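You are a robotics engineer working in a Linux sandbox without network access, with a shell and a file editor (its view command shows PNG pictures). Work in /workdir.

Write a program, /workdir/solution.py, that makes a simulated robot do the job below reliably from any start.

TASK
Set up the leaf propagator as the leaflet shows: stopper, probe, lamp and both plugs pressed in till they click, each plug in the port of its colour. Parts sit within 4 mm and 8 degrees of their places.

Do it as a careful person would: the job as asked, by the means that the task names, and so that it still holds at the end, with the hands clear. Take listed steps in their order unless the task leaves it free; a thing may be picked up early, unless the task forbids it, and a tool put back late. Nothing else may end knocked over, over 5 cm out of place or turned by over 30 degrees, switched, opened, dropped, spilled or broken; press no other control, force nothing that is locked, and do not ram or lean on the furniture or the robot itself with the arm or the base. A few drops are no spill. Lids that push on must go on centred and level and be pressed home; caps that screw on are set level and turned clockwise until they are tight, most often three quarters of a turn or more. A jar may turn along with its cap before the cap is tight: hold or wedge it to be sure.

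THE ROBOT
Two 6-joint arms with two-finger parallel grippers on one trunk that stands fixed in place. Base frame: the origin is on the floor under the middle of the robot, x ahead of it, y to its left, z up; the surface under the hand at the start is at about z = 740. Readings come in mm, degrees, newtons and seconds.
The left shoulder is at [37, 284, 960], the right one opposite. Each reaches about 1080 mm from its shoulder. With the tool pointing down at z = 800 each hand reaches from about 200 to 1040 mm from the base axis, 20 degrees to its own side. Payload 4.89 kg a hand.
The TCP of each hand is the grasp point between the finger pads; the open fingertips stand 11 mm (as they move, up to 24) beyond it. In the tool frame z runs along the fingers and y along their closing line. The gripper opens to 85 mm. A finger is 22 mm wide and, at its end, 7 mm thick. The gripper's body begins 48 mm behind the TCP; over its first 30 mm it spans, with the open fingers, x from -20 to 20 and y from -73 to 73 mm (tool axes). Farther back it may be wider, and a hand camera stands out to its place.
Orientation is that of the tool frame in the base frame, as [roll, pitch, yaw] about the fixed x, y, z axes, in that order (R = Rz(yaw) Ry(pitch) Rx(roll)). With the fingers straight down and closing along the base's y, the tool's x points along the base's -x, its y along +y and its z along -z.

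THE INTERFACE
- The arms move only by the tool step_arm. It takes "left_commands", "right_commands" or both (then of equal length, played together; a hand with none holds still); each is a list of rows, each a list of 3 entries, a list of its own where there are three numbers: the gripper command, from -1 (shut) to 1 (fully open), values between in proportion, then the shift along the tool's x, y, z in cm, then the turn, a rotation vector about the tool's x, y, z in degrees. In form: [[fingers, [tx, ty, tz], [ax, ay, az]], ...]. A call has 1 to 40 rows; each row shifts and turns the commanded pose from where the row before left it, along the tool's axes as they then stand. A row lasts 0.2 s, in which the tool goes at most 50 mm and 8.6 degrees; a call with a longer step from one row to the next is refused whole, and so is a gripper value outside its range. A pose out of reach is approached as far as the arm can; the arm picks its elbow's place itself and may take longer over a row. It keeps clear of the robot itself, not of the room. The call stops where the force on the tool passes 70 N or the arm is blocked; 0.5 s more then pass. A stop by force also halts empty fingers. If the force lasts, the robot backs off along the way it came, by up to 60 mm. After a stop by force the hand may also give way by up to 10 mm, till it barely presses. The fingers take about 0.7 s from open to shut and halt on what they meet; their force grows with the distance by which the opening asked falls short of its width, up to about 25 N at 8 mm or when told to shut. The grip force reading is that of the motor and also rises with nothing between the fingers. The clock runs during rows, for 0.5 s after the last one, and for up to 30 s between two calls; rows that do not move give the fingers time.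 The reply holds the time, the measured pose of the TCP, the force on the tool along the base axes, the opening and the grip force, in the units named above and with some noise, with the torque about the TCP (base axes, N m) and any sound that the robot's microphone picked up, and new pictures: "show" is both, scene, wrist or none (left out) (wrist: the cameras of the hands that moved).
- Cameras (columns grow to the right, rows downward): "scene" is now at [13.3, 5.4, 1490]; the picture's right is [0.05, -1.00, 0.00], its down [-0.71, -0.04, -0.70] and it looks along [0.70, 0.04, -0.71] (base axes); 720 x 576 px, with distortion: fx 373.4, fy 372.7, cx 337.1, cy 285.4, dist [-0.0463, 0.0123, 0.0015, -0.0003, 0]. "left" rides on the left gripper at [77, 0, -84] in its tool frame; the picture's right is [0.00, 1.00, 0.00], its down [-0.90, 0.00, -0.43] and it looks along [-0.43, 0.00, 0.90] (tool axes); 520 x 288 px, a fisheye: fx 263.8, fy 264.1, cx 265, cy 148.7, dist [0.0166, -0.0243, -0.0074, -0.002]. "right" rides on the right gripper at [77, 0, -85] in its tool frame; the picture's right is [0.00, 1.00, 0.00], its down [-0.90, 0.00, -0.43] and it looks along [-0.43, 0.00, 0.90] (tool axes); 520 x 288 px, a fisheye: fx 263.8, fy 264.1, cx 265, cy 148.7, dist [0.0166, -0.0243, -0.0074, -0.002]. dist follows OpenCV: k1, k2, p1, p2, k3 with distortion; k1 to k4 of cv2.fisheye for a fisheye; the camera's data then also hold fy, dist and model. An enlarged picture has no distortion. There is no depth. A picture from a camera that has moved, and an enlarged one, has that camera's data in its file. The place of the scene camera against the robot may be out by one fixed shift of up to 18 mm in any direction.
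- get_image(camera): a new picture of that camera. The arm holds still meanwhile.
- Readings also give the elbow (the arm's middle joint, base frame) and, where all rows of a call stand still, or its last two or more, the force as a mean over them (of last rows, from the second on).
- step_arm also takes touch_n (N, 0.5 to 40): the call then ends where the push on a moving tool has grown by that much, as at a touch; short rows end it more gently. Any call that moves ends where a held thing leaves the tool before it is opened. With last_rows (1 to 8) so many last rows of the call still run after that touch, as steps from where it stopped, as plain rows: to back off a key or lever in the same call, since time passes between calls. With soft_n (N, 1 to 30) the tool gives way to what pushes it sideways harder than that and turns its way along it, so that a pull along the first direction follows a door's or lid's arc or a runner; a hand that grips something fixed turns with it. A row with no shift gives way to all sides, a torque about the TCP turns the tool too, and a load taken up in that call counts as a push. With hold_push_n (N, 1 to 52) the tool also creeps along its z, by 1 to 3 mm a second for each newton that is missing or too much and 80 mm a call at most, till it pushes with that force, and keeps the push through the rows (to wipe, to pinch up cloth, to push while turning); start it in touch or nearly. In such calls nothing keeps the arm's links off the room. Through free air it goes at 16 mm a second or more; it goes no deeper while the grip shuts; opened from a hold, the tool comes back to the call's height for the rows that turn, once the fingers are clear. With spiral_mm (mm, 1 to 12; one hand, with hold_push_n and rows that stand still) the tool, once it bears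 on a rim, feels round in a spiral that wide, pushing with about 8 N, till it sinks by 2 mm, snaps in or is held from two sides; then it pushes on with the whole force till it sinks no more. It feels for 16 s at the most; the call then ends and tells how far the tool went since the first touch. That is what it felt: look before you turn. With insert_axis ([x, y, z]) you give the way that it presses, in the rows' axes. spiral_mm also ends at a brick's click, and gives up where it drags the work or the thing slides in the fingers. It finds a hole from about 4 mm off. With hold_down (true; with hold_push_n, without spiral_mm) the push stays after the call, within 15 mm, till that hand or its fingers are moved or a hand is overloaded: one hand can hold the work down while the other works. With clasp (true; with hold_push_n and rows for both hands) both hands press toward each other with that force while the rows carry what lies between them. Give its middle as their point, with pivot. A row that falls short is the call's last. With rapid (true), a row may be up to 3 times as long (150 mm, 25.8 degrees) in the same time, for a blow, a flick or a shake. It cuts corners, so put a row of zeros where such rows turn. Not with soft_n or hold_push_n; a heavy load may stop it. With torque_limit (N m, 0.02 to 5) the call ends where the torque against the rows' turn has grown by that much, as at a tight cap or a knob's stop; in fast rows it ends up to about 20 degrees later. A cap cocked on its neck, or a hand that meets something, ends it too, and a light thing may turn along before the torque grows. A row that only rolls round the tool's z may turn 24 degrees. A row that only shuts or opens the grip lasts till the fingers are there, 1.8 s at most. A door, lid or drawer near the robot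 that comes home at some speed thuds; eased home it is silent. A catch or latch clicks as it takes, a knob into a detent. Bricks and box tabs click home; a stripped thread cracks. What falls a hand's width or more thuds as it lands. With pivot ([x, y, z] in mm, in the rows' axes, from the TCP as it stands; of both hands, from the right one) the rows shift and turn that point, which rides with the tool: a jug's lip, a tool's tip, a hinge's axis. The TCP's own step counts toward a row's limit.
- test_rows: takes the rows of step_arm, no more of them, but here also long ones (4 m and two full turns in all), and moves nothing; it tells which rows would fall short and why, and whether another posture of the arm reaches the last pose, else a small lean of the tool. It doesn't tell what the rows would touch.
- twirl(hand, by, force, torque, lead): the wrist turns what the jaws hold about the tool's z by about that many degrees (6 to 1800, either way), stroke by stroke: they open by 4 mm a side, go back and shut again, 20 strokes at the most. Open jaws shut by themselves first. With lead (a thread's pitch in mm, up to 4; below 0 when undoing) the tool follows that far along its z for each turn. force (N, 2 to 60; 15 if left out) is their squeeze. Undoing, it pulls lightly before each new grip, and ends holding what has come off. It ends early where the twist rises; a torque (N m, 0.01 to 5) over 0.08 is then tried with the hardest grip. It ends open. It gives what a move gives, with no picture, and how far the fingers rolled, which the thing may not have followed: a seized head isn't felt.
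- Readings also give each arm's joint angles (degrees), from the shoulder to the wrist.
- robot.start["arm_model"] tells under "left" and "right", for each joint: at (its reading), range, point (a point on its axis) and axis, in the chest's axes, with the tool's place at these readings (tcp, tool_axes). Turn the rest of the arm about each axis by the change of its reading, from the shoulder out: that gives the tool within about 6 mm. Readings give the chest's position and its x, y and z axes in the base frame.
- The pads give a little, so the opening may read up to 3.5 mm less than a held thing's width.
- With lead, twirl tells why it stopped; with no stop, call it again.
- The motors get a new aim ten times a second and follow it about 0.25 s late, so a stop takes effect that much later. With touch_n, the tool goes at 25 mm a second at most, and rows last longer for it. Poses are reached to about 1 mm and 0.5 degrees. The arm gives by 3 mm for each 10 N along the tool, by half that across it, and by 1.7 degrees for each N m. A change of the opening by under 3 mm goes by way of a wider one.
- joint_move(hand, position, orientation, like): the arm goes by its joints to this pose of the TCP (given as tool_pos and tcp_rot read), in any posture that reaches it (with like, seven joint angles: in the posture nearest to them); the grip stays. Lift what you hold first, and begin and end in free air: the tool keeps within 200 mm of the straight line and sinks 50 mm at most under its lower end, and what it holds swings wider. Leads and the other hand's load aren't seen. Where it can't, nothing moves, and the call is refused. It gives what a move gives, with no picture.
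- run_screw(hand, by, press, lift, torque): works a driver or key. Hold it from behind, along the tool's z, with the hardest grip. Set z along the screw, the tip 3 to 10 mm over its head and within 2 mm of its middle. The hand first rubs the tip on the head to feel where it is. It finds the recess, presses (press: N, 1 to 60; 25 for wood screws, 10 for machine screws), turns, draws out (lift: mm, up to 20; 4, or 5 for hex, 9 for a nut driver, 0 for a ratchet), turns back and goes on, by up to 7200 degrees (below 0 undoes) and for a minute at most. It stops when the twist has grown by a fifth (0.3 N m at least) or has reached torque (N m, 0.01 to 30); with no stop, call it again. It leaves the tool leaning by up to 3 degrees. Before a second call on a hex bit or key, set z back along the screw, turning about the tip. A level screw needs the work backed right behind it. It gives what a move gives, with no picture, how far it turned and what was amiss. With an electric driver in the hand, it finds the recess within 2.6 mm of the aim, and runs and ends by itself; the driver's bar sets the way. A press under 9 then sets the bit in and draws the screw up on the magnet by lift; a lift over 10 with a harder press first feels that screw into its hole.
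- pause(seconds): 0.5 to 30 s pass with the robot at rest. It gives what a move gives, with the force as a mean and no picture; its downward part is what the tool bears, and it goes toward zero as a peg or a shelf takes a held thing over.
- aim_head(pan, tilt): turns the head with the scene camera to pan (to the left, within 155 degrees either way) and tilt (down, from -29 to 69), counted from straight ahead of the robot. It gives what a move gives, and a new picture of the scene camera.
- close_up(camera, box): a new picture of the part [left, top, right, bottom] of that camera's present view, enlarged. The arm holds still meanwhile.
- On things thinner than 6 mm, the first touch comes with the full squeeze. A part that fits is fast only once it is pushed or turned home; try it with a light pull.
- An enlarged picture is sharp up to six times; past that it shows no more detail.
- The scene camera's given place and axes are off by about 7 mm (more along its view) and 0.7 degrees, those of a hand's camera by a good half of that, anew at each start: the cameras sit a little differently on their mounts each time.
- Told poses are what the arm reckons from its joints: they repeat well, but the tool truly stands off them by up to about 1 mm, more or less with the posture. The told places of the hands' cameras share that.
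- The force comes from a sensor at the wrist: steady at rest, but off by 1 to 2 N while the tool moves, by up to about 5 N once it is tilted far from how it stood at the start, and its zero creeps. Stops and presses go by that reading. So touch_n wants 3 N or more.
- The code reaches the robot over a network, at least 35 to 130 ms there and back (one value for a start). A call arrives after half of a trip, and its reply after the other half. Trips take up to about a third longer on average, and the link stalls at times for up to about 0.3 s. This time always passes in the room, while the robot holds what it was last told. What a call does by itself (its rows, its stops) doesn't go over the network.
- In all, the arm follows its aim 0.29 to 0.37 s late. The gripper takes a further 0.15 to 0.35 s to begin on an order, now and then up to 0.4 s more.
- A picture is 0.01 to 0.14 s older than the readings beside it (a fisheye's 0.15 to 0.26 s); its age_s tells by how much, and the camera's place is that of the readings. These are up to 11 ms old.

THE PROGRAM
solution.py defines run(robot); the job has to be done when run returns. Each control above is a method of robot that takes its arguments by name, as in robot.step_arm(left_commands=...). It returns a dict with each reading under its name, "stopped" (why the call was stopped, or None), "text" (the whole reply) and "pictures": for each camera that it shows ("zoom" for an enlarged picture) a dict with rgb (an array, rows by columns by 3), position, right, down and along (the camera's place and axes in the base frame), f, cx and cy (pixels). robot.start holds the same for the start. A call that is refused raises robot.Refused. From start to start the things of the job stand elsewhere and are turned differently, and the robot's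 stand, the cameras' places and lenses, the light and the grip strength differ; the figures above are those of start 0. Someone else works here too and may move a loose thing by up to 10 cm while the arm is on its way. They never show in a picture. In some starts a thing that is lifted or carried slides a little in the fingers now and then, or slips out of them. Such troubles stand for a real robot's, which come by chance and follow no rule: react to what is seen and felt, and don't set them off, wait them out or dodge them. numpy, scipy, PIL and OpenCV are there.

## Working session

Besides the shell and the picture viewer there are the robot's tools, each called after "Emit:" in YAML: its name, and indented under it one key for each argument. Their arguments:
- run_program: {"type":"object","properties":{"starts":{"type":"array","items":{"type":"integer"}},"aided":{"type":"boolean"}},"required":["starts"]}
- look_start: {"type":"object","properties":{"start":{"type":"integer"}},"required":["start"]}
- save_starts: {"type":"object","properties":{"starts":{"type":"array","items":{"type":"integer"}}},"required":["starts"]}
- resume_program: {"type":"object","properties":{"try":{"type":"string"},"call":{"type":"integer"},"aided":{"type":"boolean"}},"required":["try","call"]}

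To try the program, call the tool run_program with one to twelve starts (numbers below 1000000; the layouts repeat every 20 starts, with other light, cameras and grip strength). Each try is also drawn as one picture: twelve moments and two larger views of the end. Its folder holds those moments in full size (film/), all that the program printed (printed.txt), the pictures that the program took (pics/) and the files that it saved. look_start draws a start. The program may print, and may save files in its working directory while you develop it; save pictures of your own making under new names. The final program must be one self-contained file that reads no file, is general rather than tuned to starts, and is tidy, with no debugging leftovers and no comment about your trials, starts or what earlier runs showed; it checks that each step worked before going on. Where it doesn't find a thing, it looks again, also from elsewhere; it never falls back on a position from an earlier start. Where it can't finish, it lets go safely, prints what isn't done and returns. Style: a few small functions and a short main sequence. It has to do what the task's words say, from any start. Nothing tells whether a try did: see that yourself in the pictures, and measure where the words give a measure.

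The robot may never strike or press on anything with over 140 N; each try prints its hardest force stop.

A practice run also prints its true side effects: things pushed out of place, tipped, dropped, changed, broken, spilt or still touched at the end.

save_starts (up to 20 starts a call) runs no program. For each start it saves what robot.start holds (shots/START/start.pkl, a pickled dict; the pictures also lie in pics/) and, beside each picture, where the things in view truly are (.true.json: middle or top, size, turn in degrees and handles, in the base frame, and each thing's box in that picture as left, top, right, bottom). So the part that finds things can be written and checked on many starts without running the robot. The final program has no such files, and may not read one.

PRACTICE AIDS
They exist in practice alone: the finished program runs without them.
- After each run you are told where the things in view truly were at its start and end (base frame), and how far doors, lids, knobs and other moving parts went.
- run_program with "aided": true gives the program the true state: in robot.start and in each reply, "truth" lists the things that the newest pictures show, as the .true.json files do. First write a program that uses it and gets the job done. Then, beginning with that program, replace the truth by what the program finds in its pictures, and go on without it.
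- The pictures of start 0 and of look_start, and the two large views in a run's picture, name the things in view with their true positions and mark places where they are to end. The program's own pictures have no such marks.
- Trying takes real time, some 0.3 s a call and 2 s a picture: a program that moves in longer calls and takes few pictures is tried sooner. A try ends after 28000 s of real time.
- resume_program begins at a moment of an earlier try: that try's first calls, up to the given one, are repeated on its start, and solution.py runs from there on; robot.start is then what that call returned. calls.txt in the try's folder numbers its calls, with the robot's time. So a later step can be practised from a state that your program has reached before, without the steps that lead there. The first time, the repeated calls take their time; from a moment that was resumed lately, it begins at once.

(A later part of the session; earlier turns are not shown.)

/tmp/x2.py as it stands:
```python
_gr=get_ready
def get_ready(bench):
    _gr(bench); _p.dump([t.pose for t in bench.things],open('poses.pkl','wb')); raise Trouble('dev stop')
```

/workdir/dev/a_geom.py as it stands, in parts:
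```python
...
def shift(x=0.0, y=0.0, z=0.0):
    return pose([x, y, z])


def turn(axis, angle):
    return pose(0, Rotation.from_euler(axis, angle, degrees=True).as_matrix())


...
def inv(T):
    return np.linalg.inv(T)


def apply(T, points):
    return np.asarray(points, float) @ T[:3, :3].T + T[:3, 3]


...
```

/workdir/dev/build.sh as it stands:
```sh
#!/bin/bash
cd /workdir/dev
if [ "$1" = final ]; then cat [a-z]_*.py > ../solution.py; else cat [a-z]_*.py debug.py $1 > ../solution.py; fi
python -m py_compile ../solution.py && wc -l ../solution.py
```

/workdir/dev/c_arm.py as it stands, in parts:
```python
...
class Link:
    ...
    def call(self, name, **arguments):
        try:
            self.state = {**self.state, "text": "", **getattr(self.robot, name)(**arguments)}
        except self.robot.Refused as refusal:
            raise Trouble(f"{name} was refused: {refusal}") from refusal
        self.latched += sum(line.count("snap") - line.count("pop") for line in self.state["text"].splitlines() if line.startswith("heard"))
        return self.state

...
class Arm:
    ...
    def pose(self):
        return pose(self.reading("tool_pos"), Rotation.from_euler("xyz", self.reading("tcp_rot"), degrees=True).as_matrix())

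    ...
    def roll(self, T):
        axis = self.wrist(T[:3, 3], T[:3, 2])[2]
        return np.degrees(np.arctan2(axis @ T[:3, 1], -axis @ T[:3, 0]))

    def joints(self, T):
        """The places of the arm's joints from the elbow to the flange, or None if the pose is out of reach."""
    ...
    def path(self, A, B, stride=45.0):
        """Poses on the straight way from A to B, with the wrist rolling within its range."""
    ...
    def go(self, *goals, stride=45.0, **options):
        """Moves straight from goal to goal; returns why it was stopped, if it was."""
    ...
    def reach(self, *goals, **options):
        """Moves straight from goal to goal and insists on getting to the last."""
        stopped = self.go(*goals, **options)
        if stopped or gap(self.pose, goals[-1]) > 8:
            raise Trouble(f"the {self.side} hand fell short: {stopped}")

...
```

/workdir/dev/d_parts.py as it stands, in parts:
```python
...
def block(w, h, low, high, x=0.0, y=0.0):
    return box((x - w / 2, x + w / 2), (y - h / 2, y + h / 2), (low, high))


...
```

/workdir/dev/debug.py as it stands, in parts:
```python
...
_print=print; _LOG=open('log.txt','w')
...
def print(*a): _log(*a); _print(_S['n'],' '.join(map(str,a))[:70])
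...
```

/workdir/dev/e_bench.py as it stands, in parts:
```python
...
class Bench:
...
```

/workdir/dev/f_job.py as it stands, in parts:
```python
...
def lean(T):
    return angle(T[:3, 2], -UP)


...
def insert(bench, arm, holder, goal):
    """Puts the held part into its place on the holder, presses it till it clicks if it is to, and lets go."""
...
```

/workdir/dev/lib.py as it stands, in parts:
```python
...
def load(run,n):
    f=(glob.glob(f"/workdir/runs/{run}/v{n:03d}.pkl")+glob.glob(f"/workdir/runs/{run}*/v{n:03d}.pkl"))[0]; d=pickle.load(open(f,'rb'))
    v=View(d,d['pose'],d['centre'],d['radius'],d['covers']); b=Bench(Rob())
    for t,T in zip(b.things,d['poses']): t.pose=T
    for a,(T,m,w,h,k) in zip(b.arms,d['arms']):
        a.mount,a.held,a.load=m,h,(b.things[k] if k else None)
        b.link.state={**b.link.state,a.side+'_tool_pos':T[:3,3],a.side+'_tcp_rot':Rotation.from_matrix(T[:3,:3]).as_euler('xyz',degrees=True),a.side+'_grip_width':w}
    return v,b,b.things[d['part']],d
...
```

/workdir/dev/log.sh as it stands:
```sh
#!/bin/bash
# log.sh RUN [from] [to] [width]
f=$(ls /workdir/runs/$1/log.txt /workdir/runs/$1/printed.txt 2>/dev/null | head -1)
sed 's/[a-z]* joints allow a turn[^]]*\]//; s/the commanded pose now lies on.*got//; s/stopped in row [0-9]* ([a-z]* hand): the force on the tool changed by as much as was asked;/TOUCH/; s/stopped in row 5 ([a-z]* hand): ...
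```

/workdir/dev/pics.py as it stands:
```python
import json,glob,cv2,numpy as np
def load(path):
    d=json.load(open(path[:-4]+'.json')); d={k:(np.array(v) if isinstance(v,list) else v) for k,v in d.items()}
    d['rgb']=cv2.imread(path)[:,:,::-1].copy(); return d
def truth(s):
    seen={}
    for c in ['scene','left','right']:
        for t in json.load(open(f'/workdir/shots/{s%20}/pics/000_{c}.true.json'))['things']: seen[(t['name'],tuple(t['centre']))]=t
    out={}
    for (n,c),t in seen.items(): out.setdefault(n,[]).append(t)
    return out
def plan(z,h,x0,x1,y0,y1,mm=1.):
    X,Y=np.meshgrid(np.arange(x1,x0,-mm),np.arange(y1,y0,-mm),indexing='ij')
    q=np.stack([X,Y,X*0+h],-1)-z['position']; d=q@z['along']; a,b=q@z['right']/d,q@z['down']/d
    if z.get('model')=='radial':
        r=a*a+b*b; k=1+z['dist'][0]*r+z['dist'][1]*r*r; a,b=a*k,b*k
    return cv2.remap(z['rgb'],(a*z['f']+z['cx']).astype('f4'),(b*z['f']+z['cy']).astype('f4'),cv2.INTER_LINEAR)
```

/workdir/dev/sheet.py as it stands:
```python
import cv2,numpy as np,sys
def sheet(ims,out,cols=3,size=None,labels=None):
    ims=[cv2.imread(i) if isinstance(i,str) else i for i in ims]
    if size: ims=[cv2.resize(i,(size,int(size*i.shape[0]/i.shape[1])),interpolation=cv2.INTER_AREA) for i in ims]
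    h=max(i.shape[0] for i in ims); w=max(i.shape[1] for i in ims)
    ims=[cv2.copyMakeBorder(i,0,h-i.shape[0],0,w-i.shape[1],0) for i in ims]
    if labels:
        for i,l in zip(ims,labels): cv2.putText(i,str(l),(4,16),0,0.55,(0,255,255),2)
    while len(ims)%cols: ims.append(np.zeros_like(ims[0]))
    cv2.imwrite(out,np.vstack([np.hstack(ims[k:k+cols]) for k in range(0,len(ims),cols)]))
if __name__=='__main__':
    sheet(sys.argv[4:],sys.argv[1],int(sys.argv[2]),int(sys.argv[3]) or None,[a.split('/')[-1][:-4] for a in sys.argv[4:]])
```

View /tmp/s.png

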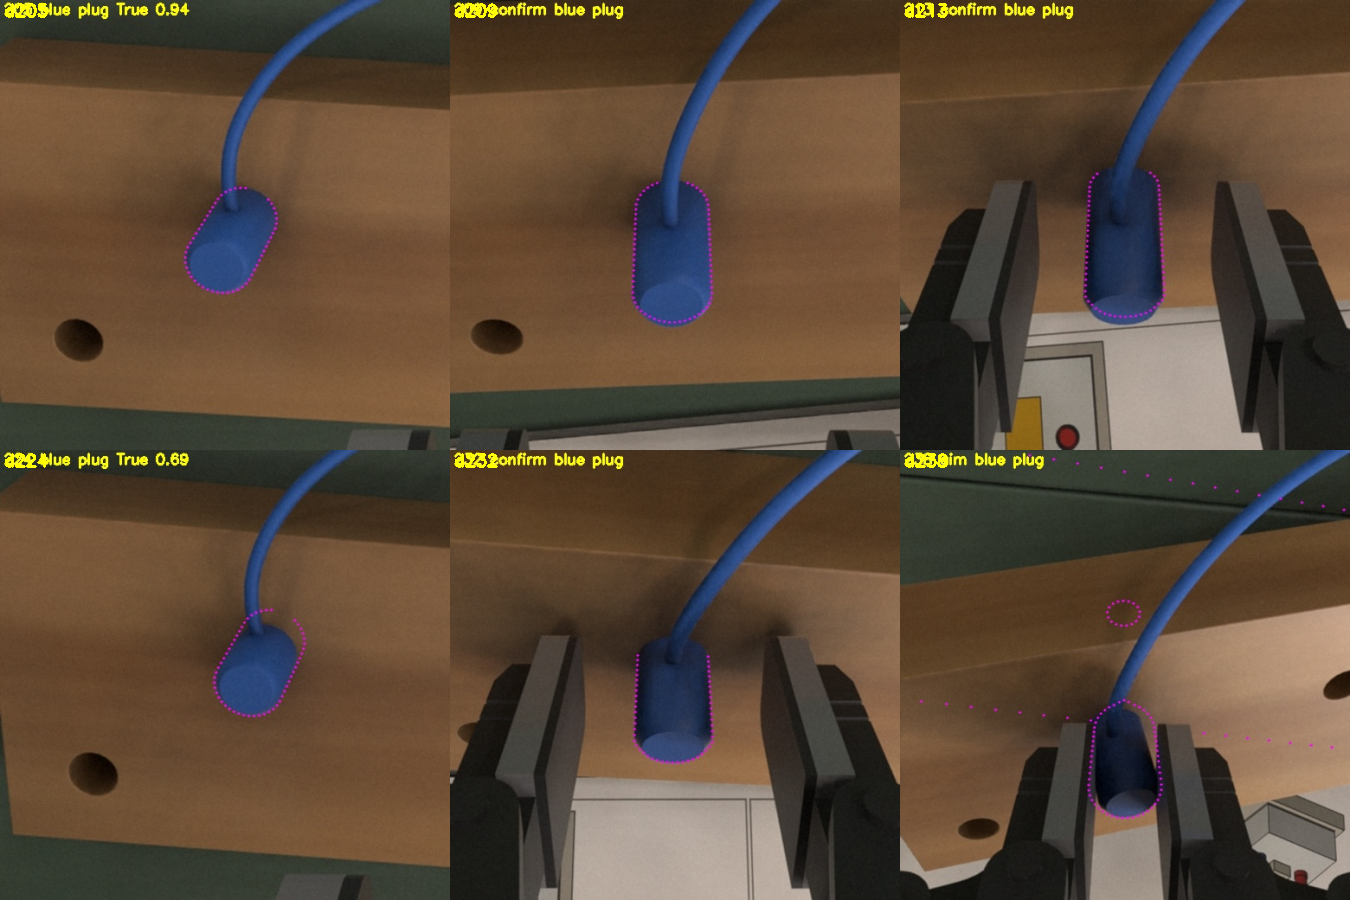

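```bash
cd /workdir/dev; export OMP_NUM_THREADS=1; grep -E "^\[(35[2-9]|36[0-9]|37[0-2]|39[0-4]) " ../runs/023_start107/log.txt | grep -E "right|left" | grep -v plan | sed 's/stops so far.*N//; s/hardest press.*N//' | cut -c1-110; cat > /tmp/i.py <<'P'
import sys; sys.path.insert(0,'/workdir/dev')
from lib import *
np.set_printoptions(precision=0)
for run,n,dz in (('023_start107',257,-59),('021_start12',270,0),('021_start12',309,-55),('021_start1',265,-55)):
    v,b,part,d=load(run,n); arm=b.arms[1]; T=shift(z=dz)@arm.pose
    if n==270: T=shift(z=44)@b.dome.pose@shift(40,0,71)@inv(b.dome.pose@shift(40,0,71))@T; T=pose([708,-139,920],(arm.pose@turn('y',21.5)).__getitem__((slice(0,3),slice(0,3)))); T2=pose([708,-139,920],(arm.pose@turn('y',-21.5))[:3,:3]); T=max((T,T2),key=lean)
    print(run,n,T[:3,3],lean(T),arm.roll(T)); print(arm.joints(T)); print('lamp',b.lamp.pose[:3,3],'block',b.block.pose[:3,3])
P
python /tmp/i.py; cd ../runs/023_start107; python ../../dev/sheet.py /tmp/s.png 4 380 d336.jpg d355.jpg d365.jpg d367.jpg d373.jpg d376.jpg d380.jpg d396.jpg
```

```text
[352 1254s] right 2  [575.  -58.2 815.3] F [ 0.9  0.3 -1.1] w 22.4 |  
[353 1261s] right 5 {'touch_n': 6} [566.4 -26.1 793.3] F [ 1.5  0.1 -1.3] w 22.4 |  
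[356 1270s] right 1  [566.5 -26.4 793.3] F [ 1.5 -0.2 -1.3] w 14.4 |  
[357 1283s] right 7  [566.6 -26.3 836.3] F [ 0.9 -0.1 -2.1] w 14.4 |  
[358 1306s] right 21  [ 522.1 -226.7  804.5] F [ 2.6  0.6 -0.5] w 14.4 |  
[359 1312s] right 4  [ 522.1 -226.7  784.4] F [ 2.3  0.7 -0.3] w 14.4 |  
[360 1322s] right 16 {'touch_n': 4} [ 522.  -226.5  763.9] F [ 2.7  0.2 -0.9] w 14.1 |   stopped in row 9 (rig
[361 1326s] right 1  [ 522.  -226.5  763.9] F [ 2.6  0.1 -0.5] w 22.7 |  
[362 1335s] right 8  [ 564.3 -251.8  798.4] F [ 1.8  0.2 -1. ] w 22.7 |  
[363 1363s] right 24  [ 477.4 -253.7  844.3] F [-0.4  0.4 -0.8] w 22.4 |  
[370 1392s] right 1  [ 477.4 -253.7  844.3] F [-0.4  0.5 -0.5] w 22.4 |  
[371 1408s] right 11  [ 482.6 -159.   834.7] F [ -0.7 -19.   17.4] w 23.7 |  
[391 1569s] right 1  [ 436.5 -263.1  842.3] F [ 0.5  0.9 -0.5] w 21.6 |  
[392 1590s] right 18  [ 463.3 -148.8  834.4] F [ -4.3 -23.3  38. ] w 23.2 |  
[392 1590s] Trying again: the right hand fell short: None
[393 1600s] right 15  [ 454.  -154.4  824. ] F [ 0.3 -0.7  1. ] w 21.6 |   stopped in row 4 (right hand): the 
[394 1615s] right 17  [ 398.9 -204.8  842.8] F [-0.9  0.4  0.4] w 21.6 |  
023_start107 257 [572.  16. 868.] 75.20009222709291 -9.130890569605656
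[[ 377. -311. 1222.]
 [ 432. -293.  834.]
 [ 393. -172.  834.]
 [ 421. -163.  930.]
 [ 484.  -89.  904.]]
lamp [ 715. -175.  772.] block [ 698. -281.  741.]
021_start12 270 [ 708. -139.  920.] 91.90024526494359 0.8648571549965471
[[ 415. -393. 1192.]
 [ 510. -387.  812.]
 [ 503. -261.  812.]
 [ 499. -261.  912.]
 [ 585. -210.  915.]]
lamp [ 849. -278.  773.] block [ 833. -390.  741.]
021_start12 309 [ 719. -131.  867.] 75.60020165545147 -6.683645268589066
[[ 401. -384. 1211.]
 [ 499. -376.  831.]
 [ 488. -250.  831.]
 [ 515. -247.  928.]
 [ 599. -199.  903.]]
lamp [ 849. -278.  773.] block [ 833. -390.  741.]
021_start1 265 [616. -29. 869.] 75.40111381268868 -2.3184596546621803
[[ 373. -297. 1220.]
 [ 434. -274.  834.]
 [ 390. -155.  834.]
 [ 414. -146.  930.]
 [ 498.  -98.  905.]]
lamp [ 681. -254.  773.] block [ 699. -366.  740.]
```

View /tmp/s.png

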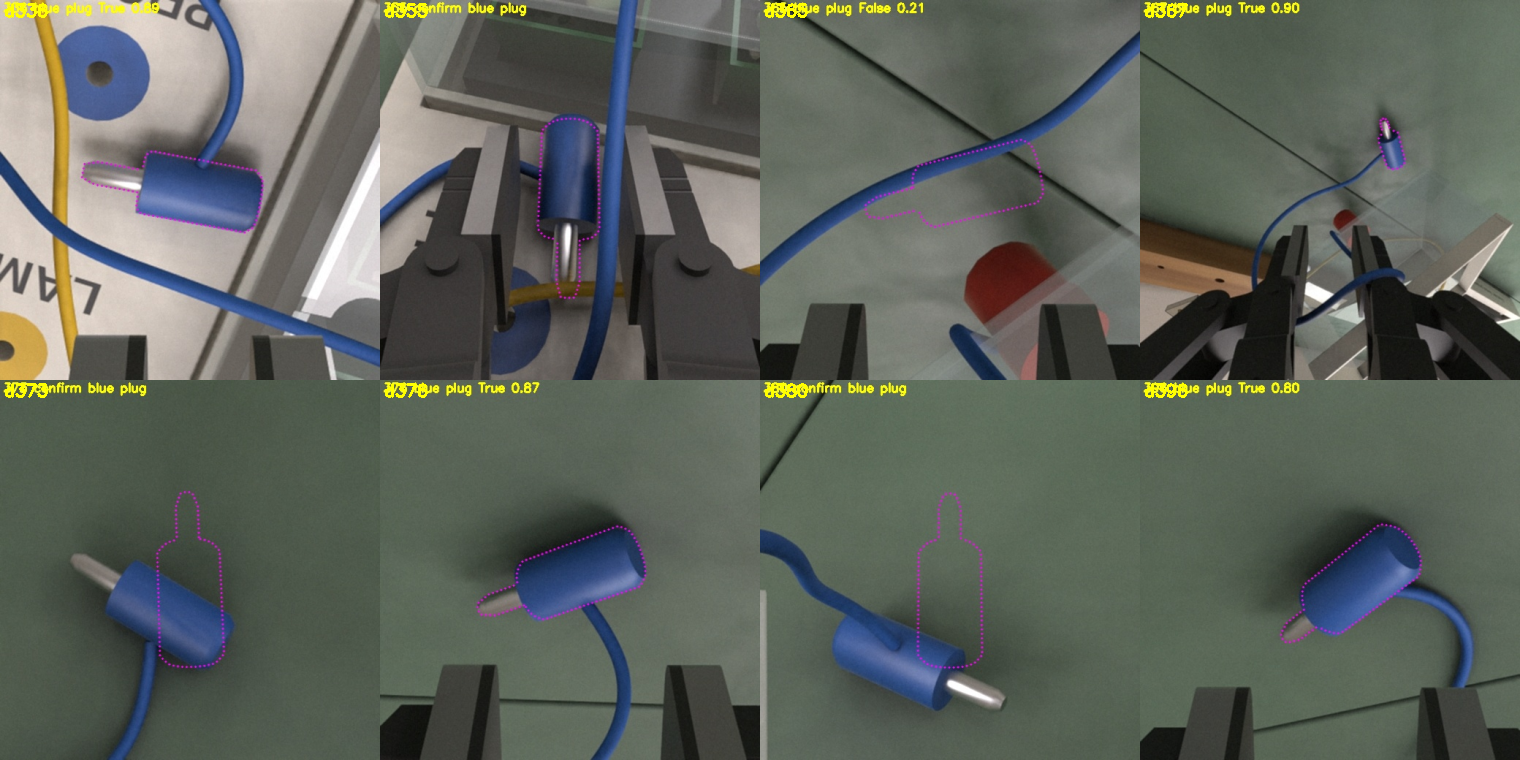

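```bash
cd /workdir/dev; export OMP_NUM_THREADS=1; cat > /tmp/x1.py <<'P'

def run(robot):
    b=Bench(robot); arm=b.arms[1]
    for a in b.arms: a.reach(a.rest)
    R=np.array(%s)
    arm.reach(pose([571,14,1100],R))
    m=robot.start['arm_model']['right']
    for z in (930,890,880,870,860,850,840,830,820):
        arm.go(pose([571,14,z],R),stride=10); s=b.link.state
        T=pose(robot.start['chest position']); pts=[]
        for p,a,q,q0 in zip(m['point'],m['axis'],s['right_joint angles'],m['at']):
            pts.append(apply(T,p)); T=T@pose(p)@pose(0,Rotation.from_rotvec(np.array(a)*(q-q0),degrees=True).as_matrix())@pose(-np.array(p))
        _print(z,arm.pose[:3,3],arm.joints(arm.pose)[1],[l for l in s['text'].split('\n') if 'leant' in l or 'stopped' in l])
        if z==870:
            _print(np.round(pts).tolist(),s['right_joint angles'],s['right_elbow'])
        if z==870 or 'leant' in s['text']:
            im=b.link.call('aim_head',pan=-30,tilt=55)['pictures']['scene']['rgb']; cv2.imwrite(f'z{z}.png',im[:,:,::-1])
            im=b.arms[0].link.call('get_image',camera='left')['pictures']['left']['rgb']
        if 'leant' in s['text']: break
P
python - <<'P'
import sys; sys.path.insert(0,'/workdir/dev')
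from lib import *
v,b,part,d=load('023_start107',257)
s=open('/tmp/x1.py').read()%b.arms[1].pose[:3,:3].tolist(); open('/tmp/x2.py','w').write(s)
P
./build.sh /tmp/x2.py
```

```text
1470 ../solution.py
```

Emit:
run_program:
  starts: [0]
  aided: true

```text
start 0: the program ran to its end; ended at 24 s after 14 calls; force stops 0; side effects: none; picture: runs/024_start0/film.png
truly, at the start (base frame, mm): cell grid middle [982.0, 94.0, 750.0], turned 12.0 degrees; leaf cutting cell middle [612.0, 371.0, 765.0], turned 25.0 degrees; leaf cutting cell middle [573.0, 86.0, 765.0], turned 133.0 degrees; leaf cutting cell middle [936.0, 285.0, 765.0], turned 48.0 degrees; leaf cutting cell middle [528.0, 444.0, 765.0], turned 9.0 degrees; clear dome middle [799.0, 420.0, 780.0], turned -5.0 degrees; vent stopper middle [834.0, -408.0, 774.0], turned -67.0 degrees; blue probe middle [739.0, -461.0, 749.0], turned -19.0 degrees; grow lamp middle [677.0, -225.0, 835.0], turned -67.0 degrees; yellow plug middle [740.0, -274.0, 779.0], turned -67.0 degrees; blue plug middle [787.0, -385.0, 779.0], turned -67.0 degrees; lamp lead middle [647.0, -284.0, 755.0]; probe lead middle [667.0, -409.0, 765.0]; parts block middle [768.0, -309.0, 756.0], turned -67.0 degrees; propagator base middle [749.0, -15.0, 755.0], turned -90.0 degrees
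truly, at the end (base frame, mm): cell grid middle [982.0, 94.0, 750.0], turned 12.0 degrees; leaf cutting cell middle [612.0, 371.0, 765.0], turned 25.0 degrees; leaf cutting cell middle [573.0, 86.0, 765.0], turned 133.0 degrees; leaf cutting cell middle [936.0, 285.0, 765.0], turned 48.0 degrees; leaf cutting cell middle [528.0, 444.0, 765.0], turned 9.0 degrees; clear dome middle [799.0, 420.0, 780.0], turned -5.0 degrees; vent stopper middle [834.0, -408.0, 774.0], turned -67.0 degrees; blue probe middle [739.0, -461.0, 749.0], turned -19.0 degrees; grow lamp middle [677.0, -225.0, 835.0], turned -67.0 degrees; yellow plug middle [740.0, -274.0, 779.0], turned -67.0 degrees; blue plug middle [787.0, -385.0, 779.0], turned -67.0 degrees; propagator base middle [749.0, -15.0, 755.0], turned -90.0 degrees; lamp lead middle [647.0, -284.0, 755.0]; parts block middle [768.0, -309.0, 756.0], turned -67.0 degrees; probe lead middle [667.0, -409.0, 765.0]
930 [571.4  14.4 930.9] [ 430.9 -294.6  896.8] []
890 [571.7  14.4 889.7] [ 431.2 -294.6  855.6] []
880 [571.4  13.7 879.5] [ 430.5 -295.4  846.8] []
870 [570.1  14.4 870.2] [ 429.7 -294.6  836.1] []
[[60.0, -420.0, 960.0], [18.0, -289.0, 960.0], [18.0, -289.0, 960.0], [375.0, -312.0, 1224.0], [430.0, -295.0, 836.0], [391.0, -174.0, 836.0], [482.0, -91.0, 906.0]] [17.7, 51.6, 0.0, 120.0, 244.5, 59.1, -9.3] [375.0, -311.9, 1224.0]
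860 [571.5  13.4 860.2] [ 430.7 -295.8  826.6] []
850 [570.8  14.  850.2] [ 430.2 -295.   816.1] []
840 [571.8  13.6 855.9] [ 430.9 -294.8  820.3] ['the right forearm leant on something, up to 79 N', 'stopped in row 3 (right hand): the arm was blocked (forearm on something outside); the commanded pose is now the measured one']
```

```bash
cd /workdir/dev; export OMP_NUM_THREADS=1; cat t10.py; for r in 102 109 110 114; do echo == $r; ./log.sh 023_start$r 0 999 170 | awk '/install probe/{p=1} /install lamp/{p=0} p' | grep -E 'plan probe|haul|aim probe|spiral|Trying' | cut -d' ' -f1,3-; done; ./log.sh 023_start110 100 112 170;  ./log.sh 023_start110 200 208 170
```

```text
from lib import *
def lying(t,p):
    tilt=t['tilt']; T=turn('z',t['yaw']+90)@turn('y',-tilt) if tilt>30 else turn('z',t['yaw']-90)
    return pose(t['centre'])@T@shift(z=-(p.length-p.depth)/2)
def layout(s):
    b=Bench(Rob(s)); tr=pics.truth(s)
    for t,T in zip(b.things,pickle.load(open(f'/tmp/lay{s}.pkl','rb'))): t.pose=T
    for part,holder,seats in steps(b)[:7]: part.pose=holder.pose@seats[b.cells.index(part) if part in b.cells else 0]
    for p,n in ((b.probe,'blue probe'),(b.blue_plug,'blue plug'),(b.yellow_plug,'yellow plug')): p.pose=lying(tr[n][0],p) if n in tr else None
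    for a in b.arms: b.link.state={**b.link.state,a.side+'_tool_pos':a.rest[:3,3],a.side+'_tcp_rot':[180,0,180]}
    return b
def say(part,r):
    if not r: return 'None'
    g=part.pose@inv(r.held); e=r.goal@inv(r.held)
    return f'{r.arm.side} lean {lean(g):.0f}>{lean(e):.0f} w {r.width}/{r.opening} side {np.degrees(np.arcsin(g[2,1])):.0f}'
if __name__=='__main__':
  for s in map(int,sys.argv[1:]):
    b=layout(s); p=b.probe; goals=[(0,b.dome.pose@shift(40,0,VENT)@turn('z',k)) for k in p.spins()]
    r=plan(b,p,goals); w=b.furniture[2].pose
    print(s,p.middle.round(),f'pin {heading(-p.pose[:,2]):.0f} tilt {angle(p.pose[:3,2],UP):.0f} wall {apply(inv(w),p.middle)[1]:.0f}','DIRECT' if r else 'relay',say(p,r or plan(b,p,b.spare(p))),flush=True)
== 102
[223 plan probe right roll 20>-0 lean 2>76 open 24 [585.3 30.6 833.1] yaw -149.8 tilt 0.5
[248 plan probe right roll 21>-0 lean 2>76 open 24 [585.3 30.6 833.1] yaw -149.8 tilt 0.5
[261 aim probe 0.60 held moved [0.3 0.3 0.1] [-0.1 0.1 0.1] holder 0.53 moved [-1.5 -1.1 -0. ] 
[264 right 5 {'hold_push_n': 20, , 'spiral_mm': 4} [565.6 20.9 869.5] F [-1.5 -0.4 0.5] w 15.6 | went: [-0.5, 2.4, -8.5] heard: snap it sank and bears again, or is 
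== 109
[230 plan probe left roll 107>105 lean 26>50 open 24 [635.8 -19.5 832.9] yaw 69.8 tilt 0.4
[255 plan probe left roll 106>105 lean 26>50 open 24 [635.8 -19.5 832.9] yaw 69.8 tilt 0.4
[269 aim probe 0.86 held moved [-1. 0. -0.2] [ 0. -0.4 -0. ] holder 0.62 moved [-0.6 0.7 -0.1] 
[272 left 5 {'hold_push_n': 20, , 'spiral_mm': 4} [641.7 -2. 869.5] F [1.4 2.8 2.6] w 15.6 | went: [0.3, 0.9, -7.6] heard: snap it sank and bears again, or is held 
== 110
[295 plan probe right roll -60>-21 lean 30>50 open 24 [635.6 30.3 833.2] yaw -129.9 tilt 0.4
[320 plan probe right roll -60>-21 lean 30>50 open 24 [635.6 30.3 833.2] yaw -129.9 tilt 0.4
[333 aim probe 0.75 held moved [-0. -0.1 0.1] [ 0. -0. -0.] holder 0.62 moved [-0.8 -0.9 -0. ] 
[336 right 5 {'hold_push_n': 20, , 'spiral_mm': 4} [623.1 15.3 862.3] F [-3.9 3.7 -1.6] w 16.0 | went: [0.0, -0.5, -14.6] heard: snap it sank and bears again, or i
== 114
[211 plan probe right roll -114>-4 lean 28>50 open 24 [684.7 30.8 832.2] yaw -149.8 tilt 0.3
[236 plan probe right roll -110>-4 lean 27>50 open 24 [684.7 30.8 832.2] yaw -149.8 tilt 0.3
[250 aim probe 0.80 held moved [ 0.6 -0.3 0. ] [ 0.1 0.3 -0.1] holder 0.54 moved [-0.3 -0.2 0. ] 
[253 right 5 {'hold_push_n': 20, , 'spiral_mm': 4} [668.1 21.4 869.9] F [-2.7 0.1 0.6] w 15.9 | went: [-0.8, -0.5, -7.6] heard: snap it sank and bears again, or is 
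[103 384s] confirm cell 0.62 moved [ 0.1 0. -0.3] tilt 1 
[106 391s] left 14 [475. 174.3 843.5] F [ 0.7 0.1 -0.9] w 0.0 | stopped in row 7 (left hand): the held thing left the tool
[108 395s] Trying again: the left hand fell short: stopped in row 7 (left hand): the held thing left the tool
[110 397s] see cell False 0.00 [475.3 174.3 740. ] yaw 24.2 tilt 0.2 
[112 402s] see cell True 0.79 [382.1 244.5 757. ] yaw 17.7 tilt 82.7 
[200 651s] confirm cell 0.73 moved [-0.5 -0. 0.9] tilt 1 
[204 658s] confirm cell 0.01 moved [0. 0. 0.] tilt 1 
[206 662s] Trying again: the cell is not where it was
[208 665s] see cell True 0.94 [484.1 376. 740.1] yaw 28.6 tilt 0.1 
[208 669s] plan cell left roll -13>-18 lean 20>20 open 60 [665.8 39.1 752.2] yaw 0.1 tilt 0.1
```

```bash
cd /workdir/dev; wc -l *.py; cat build.sh; cat a_geom.py
```

```text
   150 a_geom.py
   244 b_see.py
   192 c_arm.py
   216 d_parts.py
    96 debug.py
    36 e1.py
    28 e2.py
    30 e3.py
   234 e_bench.py
   319 f_job.py
    56 lib.py
    48 m1.py
    55 m2.py
    21 m3.py
    16 m4.py
    17 pics.py
    10 rep.py
    12 sheet.py
    23 t1.py
    20 t10.py
    36 t2.py
    17 t3.py
    30 t4.py
    11 t5.py
     9 t6.py
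    20 t7.py
    13 t8.py
     9 t9.py
     6 v1.py
    41 x0.py
  2015 total
#!/bin/bash
cd /workdir/dev
if [ "$1" = final ]; then cat [a-z]_*.py > ../solution.py; else cat [a-z]_*.py debug.py $1 > ../solution.py; fi
python -m py_compile ../solution.py && wc -l ../solution.py
"""Sets up the leaf propagator: grid, cells, dome, stopper, probe, lamp and plugs, in the leaflet's order.

Lengths are in mm and angles in degrees. A pose is a 4 x 4 matrix in the robot's base frame.
"""
from contextlib import suppress
from copy import copy
from dataclasses import dataclass
from functools import cache, cached_property
from itertools import chain, product

import cv2
import numpy as np
from scipy.ndimage import gaussian_filter1d
from scipy.optimize import least_squares
from scipy.spatial import ConvexHull
from scipy.spatial.transform import Rotation

TABLE = 740.0
UP = np.array([0.0, 0.0, 1.0])
DOWN = np.diag([-1.0, 1.0, -1.0, 1.0])
RANDOM = np.random.default_rng(1)


class Trouble(Exception):
    """A step did not go as it should."""


def first(item):
    return item[0]


def second(item):
    return item[1]


def ranked(scored):
    return sorted(scored, key=first, reverse=True)


# ---------------------------------------------------------------- geometry

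def pose(position, rotation=np.eye(3)):
    result = np.eye(4)
    result[:3, :3], result[:3, 3] = rotation, position
    return result


def shift(x=0.0, y=0.0, z=0.0):
    return pose([x, y, z])


def turn(axis, angle):
    return pose(0, Rotation.from_euler(axis, angle, degrees=True).as_matrix())


def nudge(six):
    """The pose made of a shift and a rotation vector."""
    return pose(six[:3], cv2.Rodrigues(np.radians(six[3:]))[0])


def inv(T):
    return np.linalg.inv(T)


def apply(T, points):
    return np.asarray(points, float) @ T[:3, :3].T + T[:3, 3]


def unit(v):
    return v / (np.linalg.norm(v, axis=-1, keepdims=True) + 1e-12)


def gap(A, B):
    return np.linalg.norm(A[:3, 3] - B[:3, 3])


def angle(a, b):
    return np.degrees(np.arccos(np.clip(unit(a) @ unit(b), -1, 1)))


def heading(v):
    return np.degrees(np.arctan2(v[1], v[0]))


def rect(w, h, z, x=0.0, y=0.0):
    return np.array([[x + a * w / 2, y + b * h / 2, z] for a, b in product((-1, 1), repeat=2)])


def disc(diameter, z, x=0.0, y=0.0):
    a = np.linspace(0, 2 * np.pi, 48, endpoint=False)
    return np.c_[x + diameter / 2 * np.cos(a), y + diameter / 2 * np.sin(a), np.full(48, z)]


def solid(*faces):
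    return np.vstack(faces)


def is_solid(points):
    return np.linalg.matrix_rank(points - points[0], 0.01) == 3


def surface(points, count):
    """Points spread evenly over a convex solid, each with its outward normal times its share of the area."""
    hull = ConvexHull(points)
    a, b, c = points[hull.simplices].transpose(1, 0, 2)
    areas = np.cumsum(np.linalg.norm(np.cross(b - a, c - a), axis=1) / 2)
    k = np.searchsorted(areas, (np.arange(count) + 0.5) / count * areas[-1])
    u, v = (np.arange(count)[:, None] * [0.7549, 0.5698] % 1).T[..., None]
    return a[k] + np.sqrt(u) * ((b - a)[k] + v * (c - b)[k]), hull.equations[k, :3] * areas[-1] / count


def box(xs, ys, zs):
    """A box as the pose of its middle and its half sizes."""
    low, high = np.sort([xs, ys, zs]).T
    return pose((low + high) / 2), (high - low) / 2


def corners(boxes):
    return np.vstack([apply(middle, half * np.array(list(product((-1, 1), repeat=3)))) for middle, half in boxes])


def bevelled(piece, bevel):
    middle, half = piece
    return corners([(middle, half - bevel * (1 - axis)) for axis in np.eye(3)])


def placed(T, boxes):
    return [(T @ middle, half) for middle, half in boxes]


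def distance(points, boxes):
    """How far each point is from the nearest box; below zero inside one."""
    nearest = np.full(len(points), np.inf)
    for middle, half in boxes:
        out = np.abs((points - middle[:3, 3]) @ middle[:3, :3]) - half
        nearest = np.minimum(nearest, np.linalg.norm(np.maximum(out, 0), axis=1) + np.minimum(out.max(1), 0))
    return nearest


def hidden(eye, points, boxes):
    """Which points a box hides from the eye."""
    result = np.zeros(len(points), bool)
    for middle, half in boxes:
        start, ends = apply(inv(middle), eye), apply(inv(middle), points)
        cuts = (np.array([[-half], [half]]) - start) / (ends - start + 1e-9)
        enter, leave = cuts.min(0).max(1), cuts.max(0).min(1)
        result |= (enter < leave) & (enter < 0.985) & (leave > 0)
    return result
```

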